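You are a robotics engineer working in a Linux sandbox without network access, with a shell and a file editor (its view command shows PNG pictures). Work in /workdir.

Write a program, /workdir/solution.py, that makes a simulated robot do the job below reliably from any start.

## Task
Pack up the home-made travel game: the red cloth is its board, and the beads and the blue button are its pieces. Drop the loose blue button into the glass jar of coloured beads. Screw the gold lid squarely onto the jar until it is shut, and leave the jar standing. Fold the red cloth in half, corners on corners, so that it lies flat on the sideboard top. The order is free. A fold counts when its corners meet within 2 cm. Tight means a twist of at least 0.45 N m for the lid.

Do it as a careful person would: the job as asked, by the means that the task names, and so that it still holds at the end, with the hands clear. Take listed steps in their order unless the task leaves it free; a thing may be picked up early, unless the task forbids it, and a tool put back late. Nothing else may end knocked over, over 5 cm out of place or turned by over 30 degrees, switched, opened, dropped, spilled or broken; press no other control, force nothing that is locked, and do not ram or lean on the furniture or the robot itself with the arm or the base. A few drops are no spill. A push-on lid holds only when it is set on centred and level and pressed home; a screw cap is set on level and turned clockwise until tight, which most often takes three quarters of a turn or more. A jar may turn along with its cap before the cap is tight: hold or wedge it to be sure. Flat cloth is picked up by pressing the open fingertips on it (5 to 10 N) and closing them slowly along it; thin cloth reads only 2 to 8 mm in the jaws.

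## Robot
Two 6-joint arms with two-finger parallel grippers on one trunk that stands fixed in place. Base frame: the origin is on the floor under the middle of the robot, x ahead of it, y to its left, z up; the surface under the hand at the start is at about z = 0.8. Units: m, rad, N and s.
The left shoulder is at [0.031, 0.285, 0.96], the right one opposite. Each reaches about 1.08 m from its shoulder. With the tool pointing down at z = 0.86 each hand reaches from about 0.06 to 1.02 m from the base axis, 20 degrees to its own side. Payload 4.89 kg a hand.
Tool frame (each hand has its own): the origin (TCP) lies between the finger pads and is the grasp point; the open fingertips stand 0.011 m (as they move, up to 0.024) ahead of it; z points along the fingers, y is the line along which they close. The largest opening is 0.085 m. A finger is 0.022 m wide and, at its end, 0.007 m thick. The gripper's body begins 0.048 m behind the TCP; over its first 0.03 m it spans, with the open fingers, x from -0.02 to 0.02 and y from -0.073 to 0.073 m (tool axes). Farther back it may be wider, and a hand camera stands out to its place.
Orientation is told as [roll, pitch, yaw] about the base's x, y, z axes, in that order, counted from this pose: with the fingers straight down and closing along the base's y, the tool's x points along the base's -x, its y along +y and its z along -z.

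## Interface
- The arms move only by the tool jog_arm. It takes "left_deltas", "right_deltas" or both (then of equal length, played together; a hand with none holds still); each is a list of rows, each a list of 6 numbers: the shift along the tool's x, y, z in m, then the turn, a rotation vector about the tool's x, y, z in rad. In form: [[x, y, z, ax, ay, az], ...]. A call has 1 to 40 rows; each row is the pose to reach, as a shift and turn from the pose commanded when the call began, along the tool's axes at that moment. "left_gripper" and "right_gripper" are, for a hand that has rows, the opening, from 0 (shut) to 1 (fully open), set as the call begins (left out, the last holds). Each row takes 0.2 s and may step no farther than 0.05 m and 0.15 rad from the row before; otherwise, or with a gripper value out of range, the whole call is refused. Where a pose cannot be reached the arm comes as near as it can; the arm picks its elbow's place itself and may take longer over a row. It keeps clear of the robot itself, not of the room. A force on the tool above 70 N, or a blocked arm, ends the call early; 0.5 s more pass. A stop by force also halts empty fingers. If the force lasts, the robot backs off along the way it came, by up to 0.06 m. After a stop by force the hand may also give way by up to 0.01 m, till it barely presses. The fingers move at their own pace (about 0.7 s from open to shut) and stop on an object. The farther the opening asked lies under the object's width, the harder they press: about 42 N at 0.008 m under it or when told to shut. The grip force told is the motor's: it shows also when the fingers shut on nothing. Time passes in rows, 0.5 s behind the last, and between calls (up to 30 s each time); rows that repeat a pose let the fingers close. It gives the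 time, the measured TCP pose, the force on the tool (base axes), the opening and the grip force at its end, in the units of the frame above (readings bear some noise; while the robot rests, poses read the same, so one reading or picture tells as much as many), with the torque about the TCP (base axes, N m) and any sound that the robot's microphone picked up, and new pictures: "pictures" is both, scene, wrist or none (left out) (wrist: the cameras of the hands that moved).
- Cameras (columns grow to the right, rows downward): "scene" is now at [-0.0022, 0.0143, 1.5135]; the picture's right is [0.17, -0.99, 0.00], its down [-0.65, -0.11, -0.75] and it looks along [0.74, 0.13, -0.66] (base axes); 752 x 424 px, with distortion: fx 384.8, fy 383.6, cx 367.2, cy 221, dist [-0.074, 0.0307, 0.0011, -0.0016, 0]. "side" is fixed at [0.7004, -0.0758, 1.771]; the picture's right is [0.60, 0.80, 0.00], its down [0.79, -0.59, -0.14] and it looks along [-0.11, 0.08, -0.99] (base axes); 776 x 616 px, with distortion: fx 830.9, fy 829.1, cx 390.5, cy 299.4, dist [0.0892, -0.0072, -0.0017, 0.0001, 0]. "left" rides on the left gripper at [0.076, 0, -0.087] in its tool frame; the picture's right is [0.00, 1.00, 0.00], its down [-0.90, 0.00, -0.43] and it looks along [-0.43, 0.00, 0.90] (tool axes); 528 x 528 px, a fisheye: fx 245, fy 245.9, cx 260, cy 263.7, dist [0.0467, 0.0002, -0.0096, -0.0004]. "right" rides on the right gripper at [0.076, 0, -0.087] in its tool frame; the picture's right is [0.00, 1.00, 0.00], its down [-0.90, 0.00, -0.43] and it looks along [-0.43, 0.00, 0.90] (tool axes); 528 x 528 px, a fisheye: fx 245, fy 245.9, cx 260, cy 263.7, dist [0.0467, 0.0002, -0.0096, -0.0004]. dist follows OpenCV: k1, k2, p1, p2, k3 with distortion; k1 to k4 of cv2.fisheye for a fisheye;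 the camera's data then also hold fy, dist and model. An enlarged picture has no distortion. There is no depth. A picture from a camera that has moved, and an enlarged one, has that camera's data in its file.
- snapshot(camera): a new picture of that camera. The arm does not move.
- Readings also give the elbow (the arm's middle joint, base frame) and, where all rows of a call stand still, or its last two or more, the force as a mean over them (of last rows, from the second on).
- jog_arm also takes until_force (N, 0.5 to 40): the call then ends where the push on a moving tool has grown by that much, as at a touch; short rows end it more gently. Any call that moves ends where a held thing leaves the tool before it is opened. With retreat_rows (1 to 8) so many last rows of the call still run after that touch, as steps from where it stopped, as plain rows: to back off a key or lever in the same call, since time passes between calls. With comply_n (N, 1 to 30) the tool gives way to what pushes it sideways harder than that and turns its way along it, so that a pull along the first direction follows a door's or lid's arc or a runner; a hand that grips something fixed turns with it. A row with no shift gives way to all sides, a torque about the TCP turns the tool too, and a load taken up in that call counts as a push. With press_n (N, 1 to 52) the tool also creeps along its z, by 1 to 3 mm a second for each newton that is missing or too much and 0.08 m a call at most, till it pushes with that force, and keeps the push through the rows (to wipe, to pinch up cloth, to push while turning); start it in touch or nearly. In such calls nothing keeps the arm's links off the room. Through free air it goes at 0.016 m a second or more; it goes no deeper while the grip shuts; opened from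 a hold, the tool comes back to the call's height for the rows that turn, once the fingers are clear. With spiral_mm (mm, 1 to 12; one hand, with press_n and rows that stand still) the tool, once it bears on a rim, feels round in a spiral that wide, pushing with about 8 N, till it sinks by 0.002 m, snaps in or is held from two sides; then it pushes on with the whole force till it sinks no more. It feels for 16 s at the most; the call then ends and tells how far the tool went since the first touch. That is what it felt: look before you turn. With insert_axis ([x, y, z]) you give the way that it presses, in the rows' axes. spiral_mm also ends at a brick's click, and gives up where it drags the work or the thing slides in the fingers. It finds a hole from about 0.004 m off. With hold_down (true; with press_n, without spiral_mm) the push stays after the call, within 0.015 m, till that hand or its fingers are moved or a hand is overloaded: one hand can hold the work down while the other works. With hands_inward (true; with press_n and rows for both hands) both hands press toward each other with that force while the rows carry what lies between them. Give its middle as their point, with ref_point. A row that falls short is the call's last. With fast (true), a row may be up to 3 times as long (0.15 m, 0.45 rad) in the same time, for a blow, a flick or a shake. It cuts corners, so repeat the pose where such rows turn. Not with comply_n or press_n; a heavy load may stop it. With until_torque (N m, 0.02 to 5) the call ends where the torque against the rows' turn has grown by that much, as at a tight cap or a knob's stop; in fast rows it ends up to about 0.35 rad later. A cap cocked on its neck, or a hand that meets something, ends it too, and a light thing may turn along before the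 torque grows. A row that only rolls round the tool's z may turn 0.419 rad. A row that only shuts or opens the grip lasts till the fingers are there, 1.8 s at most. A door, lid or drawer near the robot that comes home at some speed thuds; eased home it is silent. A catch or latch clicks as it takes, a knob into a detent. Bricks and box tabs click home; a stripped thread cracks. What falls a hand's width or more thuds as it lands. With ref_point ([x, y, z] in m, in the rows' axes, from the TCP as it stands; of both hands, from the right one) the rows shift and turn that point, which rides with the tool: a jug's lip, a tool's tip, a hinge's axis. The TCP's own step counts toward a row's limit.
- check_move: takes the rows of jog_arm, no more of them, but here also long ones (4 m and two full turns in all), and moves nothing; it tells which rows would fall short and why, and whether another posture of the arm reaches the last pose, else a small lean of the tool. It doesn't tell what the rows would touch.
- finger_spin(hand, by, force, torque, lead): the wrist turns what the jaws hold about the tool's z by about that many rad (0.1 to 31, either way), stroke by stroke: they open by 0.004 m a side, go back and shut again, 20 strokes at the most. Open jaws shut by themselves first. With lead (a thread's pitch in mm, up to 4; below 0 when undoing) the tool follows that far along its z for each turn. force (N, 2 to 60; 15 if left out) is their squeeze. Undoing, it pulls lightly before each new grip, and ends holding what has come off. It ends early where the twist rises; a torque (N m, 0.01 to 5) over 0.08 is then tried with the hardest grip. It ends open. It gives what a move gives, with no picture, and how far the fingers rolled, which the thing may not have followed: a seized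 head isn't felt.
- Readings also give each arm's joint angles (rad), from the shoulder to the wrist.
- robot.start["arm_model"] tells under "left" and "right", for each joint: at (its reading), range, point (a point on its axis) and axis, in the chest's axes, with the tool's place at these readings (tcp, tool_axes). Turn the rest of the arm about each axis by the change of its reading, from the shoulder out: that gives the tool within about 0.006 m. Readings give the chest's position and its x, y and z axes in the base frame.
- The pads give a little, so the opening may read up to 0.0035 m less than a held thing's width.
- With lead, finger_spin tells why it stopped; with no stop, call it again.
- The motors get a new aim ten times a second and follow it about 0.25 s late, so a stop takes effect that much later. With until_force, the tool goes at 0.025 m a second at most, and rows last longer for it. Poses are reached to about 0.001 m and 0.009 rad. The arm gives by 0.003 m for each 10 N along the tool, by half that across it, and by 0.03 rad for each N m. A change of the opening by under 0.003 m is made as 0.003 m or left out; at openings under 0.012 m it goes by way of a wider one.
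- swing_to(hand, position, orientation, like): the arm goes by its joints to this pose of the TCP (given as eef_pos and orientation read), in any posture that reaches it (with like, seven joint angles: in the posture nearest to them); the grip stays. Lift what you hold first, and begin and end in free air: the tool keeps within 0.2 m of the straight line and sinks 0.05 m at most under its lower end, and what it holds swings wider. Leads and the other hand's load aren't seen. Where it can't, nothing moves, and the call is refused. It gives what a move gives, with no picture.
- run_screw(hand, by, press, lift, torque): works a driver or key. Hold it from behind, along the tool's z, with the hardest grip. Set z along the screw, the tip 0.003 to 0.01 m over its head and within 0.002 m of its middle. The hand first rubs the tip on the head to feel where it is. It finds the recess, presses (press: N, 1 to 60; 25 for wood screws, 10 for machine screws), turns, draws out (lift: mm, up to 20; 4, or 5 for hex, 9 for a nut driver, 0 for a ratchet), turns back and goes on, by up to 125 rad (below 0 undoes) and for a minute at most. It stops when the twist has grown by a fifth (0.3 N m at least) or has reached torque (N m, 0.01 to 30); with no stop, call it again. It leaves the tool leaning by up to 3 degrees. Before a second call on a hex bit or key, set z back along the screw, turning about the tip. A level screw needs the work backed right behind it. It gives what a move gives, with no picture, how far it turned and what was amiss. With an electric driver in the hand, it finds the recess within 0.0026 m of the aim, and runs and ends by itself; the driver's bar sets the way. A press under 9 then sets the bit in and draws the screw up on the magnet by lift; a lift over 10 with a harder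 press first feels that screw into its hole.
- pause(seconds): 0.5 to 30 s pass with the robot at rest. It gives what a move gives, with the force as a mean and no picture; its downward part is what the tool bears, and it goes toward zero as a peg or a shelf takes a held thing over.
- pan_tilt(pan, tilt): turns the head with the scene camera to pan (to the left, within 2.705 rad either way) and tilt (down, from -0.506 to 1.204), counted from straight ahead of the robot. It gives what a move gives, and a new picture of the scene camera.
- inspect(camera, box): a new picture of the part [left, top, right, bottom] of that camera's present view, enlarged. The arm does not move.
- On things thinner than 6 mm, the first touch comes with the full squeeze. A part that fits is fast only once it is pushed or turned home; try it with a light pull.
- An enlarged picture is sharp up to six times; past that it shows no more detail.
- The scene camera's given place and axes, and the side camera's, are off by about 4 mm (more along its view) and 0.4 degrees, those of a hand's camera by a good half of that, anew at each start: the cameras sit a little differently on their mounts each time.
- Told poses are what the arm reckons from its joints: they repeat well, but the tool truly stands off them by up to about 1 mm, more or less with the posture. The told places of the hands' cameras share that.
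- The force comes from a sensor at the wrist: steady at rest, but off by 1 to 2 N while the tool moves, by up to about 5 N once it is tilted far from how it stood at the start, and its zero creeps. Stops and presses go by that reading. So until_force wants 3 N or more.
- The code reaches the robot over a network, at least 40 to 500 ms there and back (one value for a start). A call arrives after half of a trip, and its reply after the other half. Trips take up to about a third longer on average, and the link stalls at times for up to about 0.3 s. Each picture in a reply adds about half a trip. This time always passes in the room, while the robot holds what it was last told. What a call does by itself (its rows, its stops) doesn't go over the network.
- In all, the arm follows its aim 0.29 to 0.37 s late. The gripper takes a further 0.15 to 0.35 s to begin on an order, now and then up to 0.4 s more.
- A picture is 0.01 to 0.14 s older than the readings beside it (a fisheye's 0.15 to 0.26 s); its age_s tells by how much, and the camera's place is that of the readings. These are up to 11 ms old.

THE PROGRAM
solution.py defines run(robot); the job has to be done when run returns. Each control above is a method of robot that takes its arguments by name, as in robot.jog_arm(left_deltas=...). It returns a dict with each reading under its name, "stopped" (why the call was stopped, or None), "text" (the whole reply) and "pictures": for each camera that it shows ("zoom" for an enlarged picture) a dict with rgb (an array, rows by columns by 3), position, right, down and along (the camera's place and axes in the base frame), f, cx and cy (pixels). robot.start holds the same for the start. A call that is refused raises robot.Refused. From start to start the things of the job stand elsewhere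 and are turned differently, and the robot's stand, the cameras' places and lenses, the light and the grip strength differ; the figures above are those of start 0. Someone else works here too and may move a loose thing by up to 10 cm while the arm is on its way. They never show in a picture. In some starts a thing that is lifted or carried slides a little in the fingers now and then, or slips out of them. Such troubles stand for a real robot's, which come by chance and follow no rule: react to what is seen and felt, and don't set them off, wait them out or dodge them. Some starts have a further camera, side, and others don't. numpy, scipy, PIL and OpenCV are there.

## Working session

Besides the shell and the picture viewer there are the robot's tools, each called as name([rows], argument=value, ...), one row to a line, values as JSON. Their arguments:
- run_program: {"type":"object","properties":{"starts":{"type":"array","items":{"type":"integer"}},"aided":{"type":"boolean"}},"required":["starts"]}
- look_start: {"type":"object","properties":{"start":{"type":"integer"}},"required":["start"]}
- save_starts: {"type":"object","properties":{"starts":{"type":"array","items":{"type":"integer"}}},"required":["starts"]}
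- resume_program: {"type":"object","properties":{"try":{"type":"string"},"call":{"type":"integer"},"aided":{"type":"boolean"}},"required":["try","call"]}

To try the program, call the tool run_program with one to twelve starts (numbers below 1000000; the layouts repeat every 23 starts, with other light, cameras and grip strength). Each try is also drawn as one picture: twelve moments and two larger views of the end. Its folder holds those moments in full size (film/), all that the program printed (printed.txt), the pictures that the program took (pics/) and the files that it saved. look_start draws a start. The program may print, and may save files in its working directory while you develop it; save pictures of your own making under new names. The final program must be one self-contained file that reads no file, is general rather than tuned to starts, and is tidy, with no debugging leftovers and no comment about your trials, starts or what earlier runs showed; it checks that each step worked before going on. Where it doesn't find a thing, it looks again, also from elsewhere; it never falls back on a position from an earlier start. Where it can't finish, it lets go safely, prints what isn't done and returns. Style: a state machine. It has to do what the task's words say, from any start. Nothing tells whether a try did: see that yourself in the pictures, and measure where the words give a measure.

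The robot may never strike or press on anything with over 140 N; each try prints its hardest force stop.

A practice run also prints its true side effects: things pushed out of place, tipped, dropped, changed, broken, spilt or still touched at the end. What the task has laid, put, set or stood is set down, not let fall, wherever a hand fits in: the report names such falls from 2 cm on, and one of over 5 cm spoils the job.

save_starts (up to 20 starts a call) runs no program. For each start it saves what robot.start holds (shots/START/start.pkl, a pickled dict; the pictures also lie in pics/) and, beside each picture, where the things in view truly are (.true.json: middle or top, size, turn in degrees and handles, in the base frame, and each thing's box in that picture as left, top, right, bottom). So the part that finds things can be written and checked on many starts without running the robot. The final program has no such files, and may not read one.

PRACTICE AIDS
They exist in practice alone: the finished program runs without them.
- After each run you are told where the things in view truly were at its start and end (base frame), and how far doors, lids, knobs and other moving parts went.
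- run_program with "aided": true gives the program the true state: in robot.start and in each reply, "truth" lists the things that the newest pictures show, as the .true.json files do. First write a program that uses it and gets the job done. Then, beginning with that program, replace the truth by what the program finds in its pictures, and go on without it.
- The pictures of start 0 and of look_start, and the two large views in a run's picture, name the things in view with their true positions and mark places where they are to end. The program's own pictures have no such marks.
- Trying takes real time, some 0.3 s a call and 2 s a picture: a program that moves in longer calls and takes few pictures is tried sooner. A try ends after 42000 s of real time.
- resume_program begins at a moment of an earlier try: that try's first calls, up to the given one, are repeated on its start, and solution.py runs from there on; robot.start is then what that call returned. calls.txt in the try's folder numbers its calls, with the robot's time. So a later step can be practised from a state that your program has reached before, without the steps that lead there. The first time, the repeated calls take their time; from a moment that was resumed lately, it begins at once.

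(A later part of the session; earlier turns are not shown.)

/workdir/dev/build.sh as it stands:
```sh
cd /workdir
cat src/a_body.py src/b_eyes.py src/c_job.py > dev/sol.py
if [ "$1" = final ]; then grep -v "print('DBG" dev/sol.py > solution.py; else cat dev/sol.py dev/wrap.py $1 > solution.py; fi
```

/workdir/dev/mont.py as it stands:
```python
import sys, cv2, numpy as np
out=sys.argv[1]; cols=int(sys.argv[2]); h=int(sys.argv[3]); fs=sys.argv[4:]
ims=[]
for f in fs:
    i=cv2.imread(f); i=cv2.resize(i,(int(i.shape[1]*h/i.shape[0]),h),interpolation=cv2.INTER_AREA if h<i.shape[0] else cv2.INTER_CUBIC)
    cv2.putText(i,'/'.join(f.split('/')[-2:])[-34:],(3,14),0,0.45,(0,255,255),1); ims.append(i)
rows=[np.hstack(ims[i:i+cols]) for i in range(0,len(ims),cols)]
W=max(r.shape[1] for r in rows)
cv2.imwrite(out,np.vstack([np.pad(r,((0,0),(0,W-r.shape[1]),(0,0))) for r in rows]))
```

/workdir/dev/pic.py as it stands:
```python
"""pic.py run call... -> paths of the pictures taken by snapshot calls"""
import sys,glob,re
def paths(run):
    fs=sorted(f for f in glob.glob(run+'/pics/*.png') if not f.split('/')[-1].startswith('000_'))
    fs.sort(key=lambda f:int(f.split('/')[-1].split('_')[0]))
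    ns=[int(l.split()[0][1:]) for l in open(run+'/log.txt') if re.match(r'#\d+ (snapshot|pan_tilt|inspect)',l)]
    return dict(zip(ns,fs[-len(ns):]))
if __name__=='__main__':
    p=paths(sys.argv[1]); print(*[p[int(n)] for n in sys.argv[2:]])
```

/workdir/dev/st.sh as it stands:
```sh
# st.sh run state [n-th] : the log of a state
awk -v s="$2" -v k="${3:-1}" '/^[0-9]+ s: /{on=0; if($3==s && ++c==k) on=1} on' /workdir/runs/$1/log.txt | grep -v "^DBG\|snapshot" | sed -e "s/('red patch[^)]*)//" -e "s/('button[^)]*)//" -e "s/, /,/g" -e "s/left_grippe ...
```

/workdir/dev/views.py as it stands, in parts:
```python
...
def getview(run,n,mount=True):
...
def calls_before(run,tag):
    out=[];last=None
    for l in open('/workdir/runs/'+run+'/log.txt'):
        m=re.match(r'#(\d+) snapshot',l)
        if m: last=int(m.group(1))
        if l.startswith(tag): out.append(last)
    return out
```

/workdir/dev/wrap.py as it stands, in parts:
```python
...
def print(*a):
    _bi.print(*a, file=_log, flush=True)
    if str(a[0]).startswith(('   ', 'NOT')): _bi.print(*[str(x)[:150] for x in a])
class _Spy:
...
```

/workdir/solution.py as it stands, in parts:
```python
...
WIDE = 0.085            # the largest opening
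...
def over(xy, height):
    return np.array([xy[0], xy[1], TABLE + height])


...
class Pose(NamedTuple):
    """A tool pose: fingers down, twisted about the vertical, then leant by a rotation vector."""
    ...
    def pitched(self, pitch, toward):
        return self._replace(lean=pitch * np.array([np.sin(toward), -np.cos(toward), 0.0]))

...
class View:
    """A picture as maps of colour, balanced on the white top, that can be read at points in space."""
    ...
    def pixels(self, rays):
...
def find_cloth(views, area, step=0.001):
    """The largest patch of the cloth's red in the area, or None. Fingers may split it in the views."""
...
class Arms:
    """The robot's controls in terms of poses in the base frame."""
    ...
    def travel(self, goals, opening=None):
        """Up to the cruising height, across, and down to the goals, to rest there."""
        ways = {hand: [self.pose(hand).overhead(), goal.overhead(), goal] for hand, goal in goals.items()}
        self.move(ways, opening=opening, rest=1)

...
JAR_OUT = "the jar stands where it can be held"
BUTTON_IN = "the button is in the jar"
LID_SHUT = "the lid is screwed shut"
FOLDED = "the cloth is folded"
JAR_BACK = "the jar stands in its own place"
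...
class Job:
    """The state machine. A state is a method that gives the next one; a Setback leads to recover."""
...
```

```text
truly, parts that move: press dial turns from 0 (shut) to 270 (open) degrees: 0 at the start, 0 to 0 on the way, 0 at the end; press power key slides from 0 (shut) to 2 (open) mm: -0 at the start, -0 to -0 on the way, -0 at the end; press platen turns from 0 (shut) to 55 (open) degrees: 55 at the start, 55 to 55 on the way, 55 at the end; small buttons drawer slides from 0 (shut) to 90 (open) mm: 0 at the start, 0 to 0 on the way, 0 at the end; small stones drawer slides from 0 (shut) to 90 (open) mm: 0 at the start, 0 to 0 on the way, 0 at the end; small thread drawer slides from 0 (shut) to 90 (open) mm: 0 at the start, 0 to 0 on the way, 0 at the end; small spares drawer slides from 0 (shut) to 90 (open) mm: 0 at the start, 0 to 0 on the way, 0 at the end; top sideboard drawer slides from 0 (shut) to 408 (open) mm: 0 at the start, 0 to 0 on the way, 0 at the end
0 s: find_board
0 s: survey
14 s: choose
14 s: bring_jar
45 s: choose
45 s: pick_button
62 s: drop_button
81 s: check_button
84 s: choose
84 s: bring_lid
84 s: hold_jar
107 s: pick_lid
121 s: seat_lid
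137 s: screw_lid
168 s: tighten_lid
    0.67 N m after 0.69 turns
192 s: choose
192 s: pinch_cloth
207 s: fold_cloth
218 s: smooth_corners
232 s: check_fold
233 s: choose
233 s: return_jar
262 s: choose
262 s: finish
done: the button is in the jar
done: the lid is screwed shut
done: the cloth is folded
done: the jar stands in its own place

start 207: the program ran to its end; ended at 266 s after 128 calls; force stops 0; side effects: none; picture: runs/040_start207/film.png
truly, at the start (base frame, m): button middle [0.713, -0.184, 0.802], turned -161.0 degrees; bead jar middle [0.814, 0.03, 0.854], turned -67.0 degrees; red patch middle [0.62, -0.02, 0.8], its own corners [[0.489, -0.096, 0.8], [0.739, -0.114, 0.8], [0.751, 0.056, 0.8], [0.501, 0.073, 0.8]], 100% lying open; sideboard top top [0.67, 0.15, 0.8], turned -90.0 degrees; press dial middle [0.461, 0.29, 0.85], turned to 0.0 degrees (shut 0.0, open 270.0); press platen middle [0.637, 0.57, 1.048], turned to 55.0 degrees (shut 0.0, open 55.0); press power key middle [0.468, 0.355, 0.832], slid to -0.0 (shut 0.0, open 0.002); heat press middle [0.623, 0.485, 0.867], turned -90.0 degrees; heart pattern middle [0.535, -0.38, 0.8], its own corners [[0.425, -0.235, 0.8], [0.435, -0.532, 0.8], [0.645, -0.525, 0.8], [0.635, -0.228, 0.8]], 100% lying open; heat press cord middle [0.808, 0.303, 0.813]
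truly, at the end (base frame, m): button middle [0.83, 0.05, 0.838], turned 85.0 degrees; bead jar middle [0.816, 0.031, 0.854], turned -67.0 degrees; red patch middle [0.563, -0.017, 0.802], its own corners [[0.501, -0.098, 0.8], [0.498, -0.093, 0.803], [0.517, 0.07, 0.811], [0.513, 0.072, 0.8]], 49% lying open; sideboard top top [0.67, 0.15, 0.8], turned -90.0 degrees; press dial middle [0.461, 0.29, 0.85], turned to 0.0 degrees (shut 0.0, open 270.0); press power key middle [0.468, 0.355, 0.832], slid to -0.0 (shut 0.0, open 0.002); heart pattern middle [0.535, -0.38, 0.8], its own corners [[0.425, -0.235, 0.8], [0.435, -0.532, 0.8], [0.645, -0.525, 0.8], [0.635, -0.228, 0.8]], 100% lying open; heat press middle [0.623, 0.485, 0.867], turned -90.0 degrees; press platen middle [0.637, 0.57, 1.048], turned to 55.0 degrees (shut 0.0, open 55.0)
truly, parts that move: press dial turns from 0 (shut) to 270 (open) degrees: 0 at the start, 0 to 0 on the way, 0 at the end; press platen turns from 0 (shut) to 55 (open) degrees: 55 at the start, 55 to 55 on the way, 55 at the end; press power key slides from 0 (shut) to 2 (open) mm: -0 at the start, -0 to -0 on the way, -0 at the end; small buttons drawer slides from 0 (shut) to 90 (open) mm: 0 at the start, 0 to 0 on the way, 0 at the end; small stones drawer slides from 0 (shut) to 90 (open) mm: 0 at the start, 0 to 0 on the way, 0 at the end; small thread drawer slides from 0 (shut) to 90 (open) mm: 0 at the start, 0 to 0 on the way, 0 at the end; small spares drawer slides from 0 (shut) to 90 (open) mm: 0 at the start, 0 to 0 on the way, 0 at the end; top sideboard drawer slides from 0 (shut) to 408 (open) mm: 0 at the start, 0 to 0 on the way, 0 at the end
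0 s: find_board
0 s: survey
14 s: choose
14 s: bring_jar
44 s: choose
44 s: pick_button
61 s: drop_button
77 s: check_button
80 s: choose
80 s: bring_lid
80 s: hold_jar
103 s: pick_lid
116 s: seat_lid
136 s: screw_lid
168 s: tighten_lid
    0.68 N m after 0.70 turns
189 s: choose
189 s: pinch_cloth
208 s: fold_cloth
218 s: smooth_corners
231 s: check_fold
233 s: choose
233 s: return_jar
261 s: choose
261 s: finish
done: the button is in the jar
done: the lid is screwed shut
done: the cloth is folded
done: the jar stands in its own place

start 208: the program ran to its end; ended at 405 s after 167 calls; force stops 0; side effects: none; picture: runs/040_start208/film.png
truly, at the start (base frame, m): button middle [0.847, -0.107, 0.802], turned -113.0 degrees; bead jar middle [0.914, -0.029, 0.854], turned -109.0 degrees; red patch middle [0.67, -0.02, 0.8], its own corners [[0.539, -0.096, 0.8], [0.789, -0.114, 0.8], [0.801, 0.056, 0.8], [0.551, 0.074, 0.8]], 100% lying open; sideboard top top [0.72, 0.15, 0.8], turned -90.0 degrees; press dial middle [0.511, 0.29, 0.85], turned to 0.0 degrees (shut 0.0, open 270.0); press power key middle [0.518, 0.355, 0.832], slid to -0.0 (shut 0.0, open 0.002); press platen middle [0.687, 0.57, 1.048], turned to 55.0 degrees (shut 0.0, open 55.0); heat press middle [0.672, 0.485, 0.867], turned -90.0 degrees
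truly, at the end (base frame, m): button middle [0.925, -0.033, 0.833], turned -132.0 degrees; bead jar middle [0.915, -0.028, 0.854], turned -110.0 degrees; red patch middle [0.613, -0.016, 0.802], its own corners [[0.551, -0.097, 0.8], [0.549, -0.093, 0.806], [0.566, 0.071, 0.807], [0.563, 0.073, 0.8]], 49% lying open; sideboard top top [0.72, 0.15, 0.8], turned -90.0 degrees; press dial middle [0.511, 0.29, 0.85], turned to 0.0 degrees (shut 0.0, open 270.0); press power key middle [0.518, 0.355, 0.832], slid to -0.0 (shut 0.0, open 0.002); heart pattern middle [0.585, -0.38, 0.8], its own corners [[0.475, -0.235, 0.8], [0.485, -0.532, 0.8], [0.695, -0.525, 0.8], [0.685, -0.228, 0.8]], 100% lying open; heat press middle [0.672, 0.485, 0.867], turned -90.0 degrees
truly, parts that move: press dial turns from 0 (shut) to 270 (open) degrees: 0 at the start, 0 to 0 on the way, 0 at the end; press power key slides from 0 (shut) to 2 (open) mm: -0 at the start, -0 to -0 on the way, -0 at the end; press platen turns from 0 (shut) to 55 (open) degrees: 55 at the start, 55 to 55 on the way, 55 at the end; small buttons drawer slides from 0 (shut) to 90 (open) mm: 0 at the start, 0 to 0 on the way, 0 at the end; small stones drawer slides from 0 (shut) to 90 (open) mm: 0 at the start, 0 to 0 on the way, 0 at the end; small thread drawer slides from 0 (shut) to 90 (open) mm: 0 at the start, 0 to 0 on the way, 0 at the end; small spares drawer slides from 0 (shut) to 90 (open) mm: 0 at the start, 0 to 0 on the way, 0 at the end; top sideboard drawer slides from 0 (shut) to 408 (open) mm: 0 at the start, 0 to 0 on the way, 0 at the end
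0 s: find_board
0 s: survey
18 s: choose
18 s: bring_jar
    a move was stopped: stopped in row 6 (right hand): the held thing left the tool; the commanded pose is now the measured one
44 s: recover
46 s: survey
66 s: choose
66 s: bring_jar
101 s: choose
101 s: pick_button
118 s: drop_button
135 s: check_button
139 s: choose
139 s: bring_lid
139 s: hold_jar
165 s: pick_lid
181 s: seat_lid
199 s: screw_lid
236 s: tighten_lid
    0.67 N m after 0.70 turns
264 s: choose
264 s: pinch_cloth
286 s: fold_cloth
299 s: smooth_corners
315 s: check_fold
316 s: choose
316 s: return_jar
    a move was stopped: stopped in row 6 (right hand): the held thing left the tool; the commanded pose is now the measured one
340 s: recover
342 s: survey
362 s: choose
362 s: return_jar
398 s: choose
398 s: finish
done: the button is in the jar
done: the lid is screwed shut
done: the cloth is folded
done: the jar stands in its own place

start 209: the program ran to its end; ended at 309 s after 144 calls; force stops 0; side effects: none; picture: runs/040_start209/film.png
truly, at the start (base frame, m): button middle [0.667, -0.219, 0.802], turned 22.0 degrees; bead jar middle [0.841, -0.058, 0.854], turned 164.0 degrees; red patch middle [0.62, -0.07, 0.8], its own corners [[0.489, -0.146, 0.8], [0.739, -0.164, 0.8], [0.751, 0.006, 0.8], [0.501, 0.023, 0.8]], 100% lying open; sideboard top top [0.67, 0.1, 0.8], turned -90.0 degrees; press dial middle [0.461, 0.24, 0.85], turned to 0.0 degrees (shut 0.0, open 270.0); press power key middle [0.468, 0.305, 0.832], slid to -0.0 (shut 0.0, open 0.002); press platen middle [0.637, 0.52, 1.048], turned to 55.0 degrees (shut 0.0, open 55.0); heat press middle [0.623, 0.435, 0.867], turned -90.0 degrees; heart pattern middle [0.535, -0.43, 0.8],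 its own corners [[0.425, -0.285, 0.8], [0.435, -0.582, 0.8], [0.645, -0.575, 0.8], [0.635, -0.278, 0.8]], 100% lying open
truly, at the end (base frame, m): button middle [0.838, -0.043, 0.834], turned 69.0 degrees; bead jar middle [0.842, -0.058, 0.854], turned 163.0 degrees; red patch middle [0.561, -0.067, 0.802], its own corners [[0.499, -0.147, 0.8], [0.496, -0.146, 0.804], [0.513, 0.021, 0.806], [0.512, 0.022, 0.8]], 50% lying open; sideboard top top [0.67, 0.1, 0.8], turned -90.0 degrees; press dial middle [0.461, 0.24, 0.85], turned to 0.0 degrees (shut 0.0, open 270.0); press power key middle [0.468, 0.305, 0.832], slid to -0.0 (shut 0.0, open 0.002); heart pattern middle [0.535, -0.43, 0.8], its own corners [[0.425, -0.285, 0.8], [0.435, -0.582, 0.8], [0.645, -0.575, 0.8], [0.635, -0.278, 0.8]], 100% lying open; press platen middle [0.637, 0.52, 1.048], turned to 55.0 degrees (shut 0.0, open 55.0); heat press middle [0.623, 0.435, 0.867], turned -90.0 degrees
truly, parts that move: press dial turns from 0 (shut) to 270 (open) degrees: 0 at the start, 0 to 0 on the way, 0 at the end; press power key slides from 0 (shut) to 2 (open) mm: -0 at the start, -0 to -0 on the way, -0 at the end; press platen turns from 0 (shut) to 55 (open) degrees: 55 at the start, 55 to 55 on the way, 55 at the end; small buttons drawer slides from 0 (shut) to 90 (open) mm: 0 at the start, 0 to 0 on the way, 0 at the end; small stones drawer slides from 0 (shut) to 90 (open) mm: 0 at the start, 0 to 0 on the way, 0 at the end; small thread drawer slides from 0 (shut) to 90 (open) mm: 0 at the start, 0 to 0 on the way, 0 at the end; small spares drawer slides from 0 (shut) to 90 (open) mm: 0 at the start, 0 to 0 on the way, 0 at the end; top sideboard drawer slides from 0 (shut) to 408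 (open) mm: 0 at the start, 0 to 0 on the way, 0 at the end
0 s: find_board
0 s: survey
15 s: choose
15 s: bring_jar
47 s: choose
47 s: pick_button
    the button is 7.4 cm from where it was
55 s: recover
59 s: survey
75 s: choose
75 s: pick_button
97 s: drop_button
113 s: check_button
117 s: choose
117 s: bring_lid
117 s: hold_jar
141 s: pick_lid
155 s: seat_lid
172 s: screw_lid
206 s: tighten_lid
    0.66 N m after 0.70 turns
228 s: choose
228 s: pinch_cloth
247 s: fold_cloth
258 s: smooth_corners
272 s: check_fold
273 s: choose
273 s: return_jar
303 s: choose
303 s: finish
done: the button is in the jar
done: the lid is screwed shut
done: the cloth is folded
done: the jar stands in its own place

start 210: the program ran to its end; ended at 293 s after 141 calls; force stops 0; side effects: none; picture: runs/040_start210/film.png
truly, at the start (base frame, m): button middle [0.875, -0.053, 0.802], turned 31.0 degrees; bead jar middle [0.789, -0.01, 0.854], turned -28.0 degrees; red patch middle [0.62, 0.03, 0.8], its own corners [[0.489, -0.046, 0.8], [0.739, -0.064, 0.8], [0.751, 0.106, 0.8], [0.501, 0.124, 0.8]], 100% lying open; sideboard top top [0.67, 0.2, 0.8], turned -90.0 degrees; press dial middle [0.461, 0.34, 0.85], turned to 0.0 degrees (shut 0.0, open 270.0); press platen middle [0.637, 0.62, 1.048], turned to 55.0 degrees (shut 0.0, open 55.0); press power key middle [0.468, 0.405, 0.832], slid to -0.0 (shut 0.0, open 0.002); heart pattern middle [0.535, -0.33, 0.8], its own corners [[0.425, -0.185, 0.8], [0.435, -0.482, 0.8], [0.645, -0.475, 0.8], [0.635, -0.178, 0.8]], 100% lying open; heat press middle [0.622, 0.535, 0.867], turned -90.0 degrees; small buttons drawer middle [0.851, -0.309, 0.885], slid to 0.0 (shut 0.0, open 0.09); pen pot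 middle [0.86, -0.13, 0.849], turned -90.0 degrees; thread spool middle [0.82, -0.391, 0.892], turned -90.0 degrees
truly, at the end (base frame, m): button middle [0.792, -0.007, 0.834], turned 15.0 degrees; bead jar middle [0.79, -0.009, 0.854], turned -26.0 degrees; red patch middle [0.561, 0.035, 0.802], its own corners [[0.5, -0.046, 0.8], [0.496, -0.044, 0.808], [0.512, 0.121, 0.805], [0.512, 0.124, 0.8]], 49% lying open; sideboard top top [0.67, 0.2, 0.8], turned -90.0 degrees; press dial middle [0.461, 0.34, 0.85], turned to 0.0 degrees (shut 0.0, open 270.0); press power key middle [0.468, 0.405, 0.832], slid to -0.0 (shut 0.0, open 0.002); heart pattern middle [0.535, -0.33, 0.8], its own corners [[0.425, -0.185, 0.8], [0.435, -0.482, 0.8], [0.645, -0.475, 0.8], [0.635, -0.178, 0.8]], 100% lying open; heat press middle [0.622, 0.535, 0.867], turned -90.0 degrees
truly, parts that move: press dial turns from 0 (shut) to 270 (open) degrees: 0 at the start, 0 to 0 on the way, 0 at the end; press platen turns from 0 (shut) to 55 (open) degrees: 55 at the start, 55 to 55 on the way, 55 at the end; press power key slides from 0 (shut) to 2 (open) mm: -0 at the start, -0 to -0 on the way, -0 at the end; small buttons drawer slides from 0 (shut) to 90 (open) mm: 0 at the start, 0 to 0 on the way, 0 at the end; small stones drawer slides from 0 (shut) to 90 (open) mm: 0 at the start, 0 to 0 on the way, 0 at the end; small thread drawer slides from 0 (shut) to 90 (open) mm: 0 at the start, 0 to 0 on the way, 0 at the end; small spares drawer slides from 0 (shut) to 90 (open) mm: 0 at the start, 0 to 0 on the way, 0 at the end; top sideboard drawer slides from 0 (shut) to 408 (open) mm: 0 at the start, 0 to 0 on the way, 0 at the end
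0 s: find_board
0 s: survey
13 s: choose
13 s: bring_jar
42 s: choose
42 s: pick_button
42 s: draw_button_out
62 s: pick_button
62 s: draw_button_out
85 s: pick_button
98 s: drop_button
111 s: check_button
114 s: choose
114 s: bring_lid
114 s: hold_jar
139 s: pick_lid
152 s: seat_lid
168 s: screw_lid
198 s: tighten_lid
    0.69 N m after 0.70 turns
218 s: choose
218 s: pinch_cloth
236 s: fold_cloth
246 s: smooth_corners
259 s: check_fold
260 s: choose
260 s: return_jar
288 s: choose
288 s: finish
done: the button is in the jar
done: the lid is screwed shut
done: the cloth is folded
done: the jar stands in its own place

start 211: the program ran to its end; ended at 278 s after 127 calls; force stops 0; side effects: none; picture: runs/040_start211/film.png
truly, at the start (base frame, m): button middle [0.78, -0.158, 0.802], turned 133.0 degrees; bead jar middle [0.837, 0.034, 0.854], turned 29.0 degrees; red patch middle [0.62, -0.02, 0.8], its own corners [[0.489, -0.096, 0.8], [0.739, -0.114, 0.8], [0.751, 0.056, 0.8], [0.501, 0.073, 0.8]], 100% lying open; sideboard top top [0.67, 0.15, 0.8], turned -90.0 degrees; press dial middle [0.461, 0.29, 0.85], turned to 0.0 degrees (shut 0.0, open 270.0); press power key middle [0.468, 0.355, 0.832], slid to -0.0 (shut 0.0, open 0.002); press platen middle [0.637, 0.57, 1.048], turned to 55.0 degrees (shut 0.0, open 55.0); heart pattern middle [0.535, -0.38, 0.8], its own corners [[0.425, -0.235, 0.8], [0.435, -0.532, 0.8], [0.645, -0.525, 0.8], [0.635, -0.228, 0.8]], 100% lying open; heat press middle [0.623, 0.485, 0.867], turned -90.0 degrees
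truly, at the end (base frame, m): button middle [0.849, 0.017, 0.834], turned 90.0 degrees; bead jar middle [0.839, 0.033, 0.854], turned 30.0 degrees; red patch middle [0.561, -0.016, 0.802], its own corners [[0.499, -0.097, 0.8], [0.499, -0.094, 0.809], [0.515, 0.071, 0.808], [0.511, 0.073, 0.8]], 49% lying open; sideboard top top [0.67, 0.15, 0.8], turned -90.0 degrees; press dial middle [0.461, 0.29, 0.85], turned to 0.0 degrees (shut 0.0, open 270.0); press power key middle [0.468, 0.355, 0.832], slid to -0.0 (shut 0.0, open 0.002); heart pattern middle [0.535, -0.38, 0.8], its own corners [[0.425, -0.235, 0.8], [0.435, -0.532, 0.8], [0.645, -0.525, 0.8], [0.635, -0.228, 0.8]], 100% lying open; heat press middle [0.623, 0.485, 0.867], turned -90.0 degrees; press platen middle [0.637, 0.57, 1.048], turned to 55.0 degrees (shut 0.0, open 55.0)
truly, parts that move: press dial turns from 0 (shut) to 270 (open) degrees: 0 at the start, 0 to 0 on the way, 0 at the end; press power key slides from 0 (shut) to 2 (open) mm: -0 at the start, -0 to -0 on the way, -0 at the end; press platen turns from 0 (shut) to 55 (open) degrees: 55 at the start, 55 to 55 on the way, 55 at the end; small buttons drawer slides from 0 (shut) to 90 (open) mm: 0 at the start, 0 to 0 on the way, 0 at the end; small stones drawer slides from 0 (shut) to 90 (open) mm: 0 at the start, 0 to 0 on the way, 0 at the end; small thread drawer slides from 0 (shut) to 90 (open) mm: 0 at the start, 0 to 0 on the way, 0 at the end; small spares drawer slides from 0 (shut) to 90 (open) mm: 0 at the start, 0 to 0 on the way, 0 at the end; top sideboard drawer slides from 0 (shut) to 408 (open) mm: 0 at the start, 0 to 0 on the way, 0 at the end
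0 s: find_board
0 s: survey
15 s: choose
15 s: bring_jar
46 s: choose
46 s: pick_button
64 s: drop_button
82 s: check_button
86 s: choose
86 s: bring_lid
86 s: hold_jar
110 s: pick_lid
124 s: seat_lid
144 s: screw_lid
176 s: tighten_lid
    0.67 N m after 0.70 turns
197 s: choose
197 s: pinch_cloth
217 s: fold_cloth
228 s: smooth_corners
242 s: check_fold
243 s: choose
243 s: return_jar
273 s: choose
273 s: finish
done: the button is in the jar
done: the lid is screwed shut
done: the cloth is folded
done: the jar stands in its own place
```

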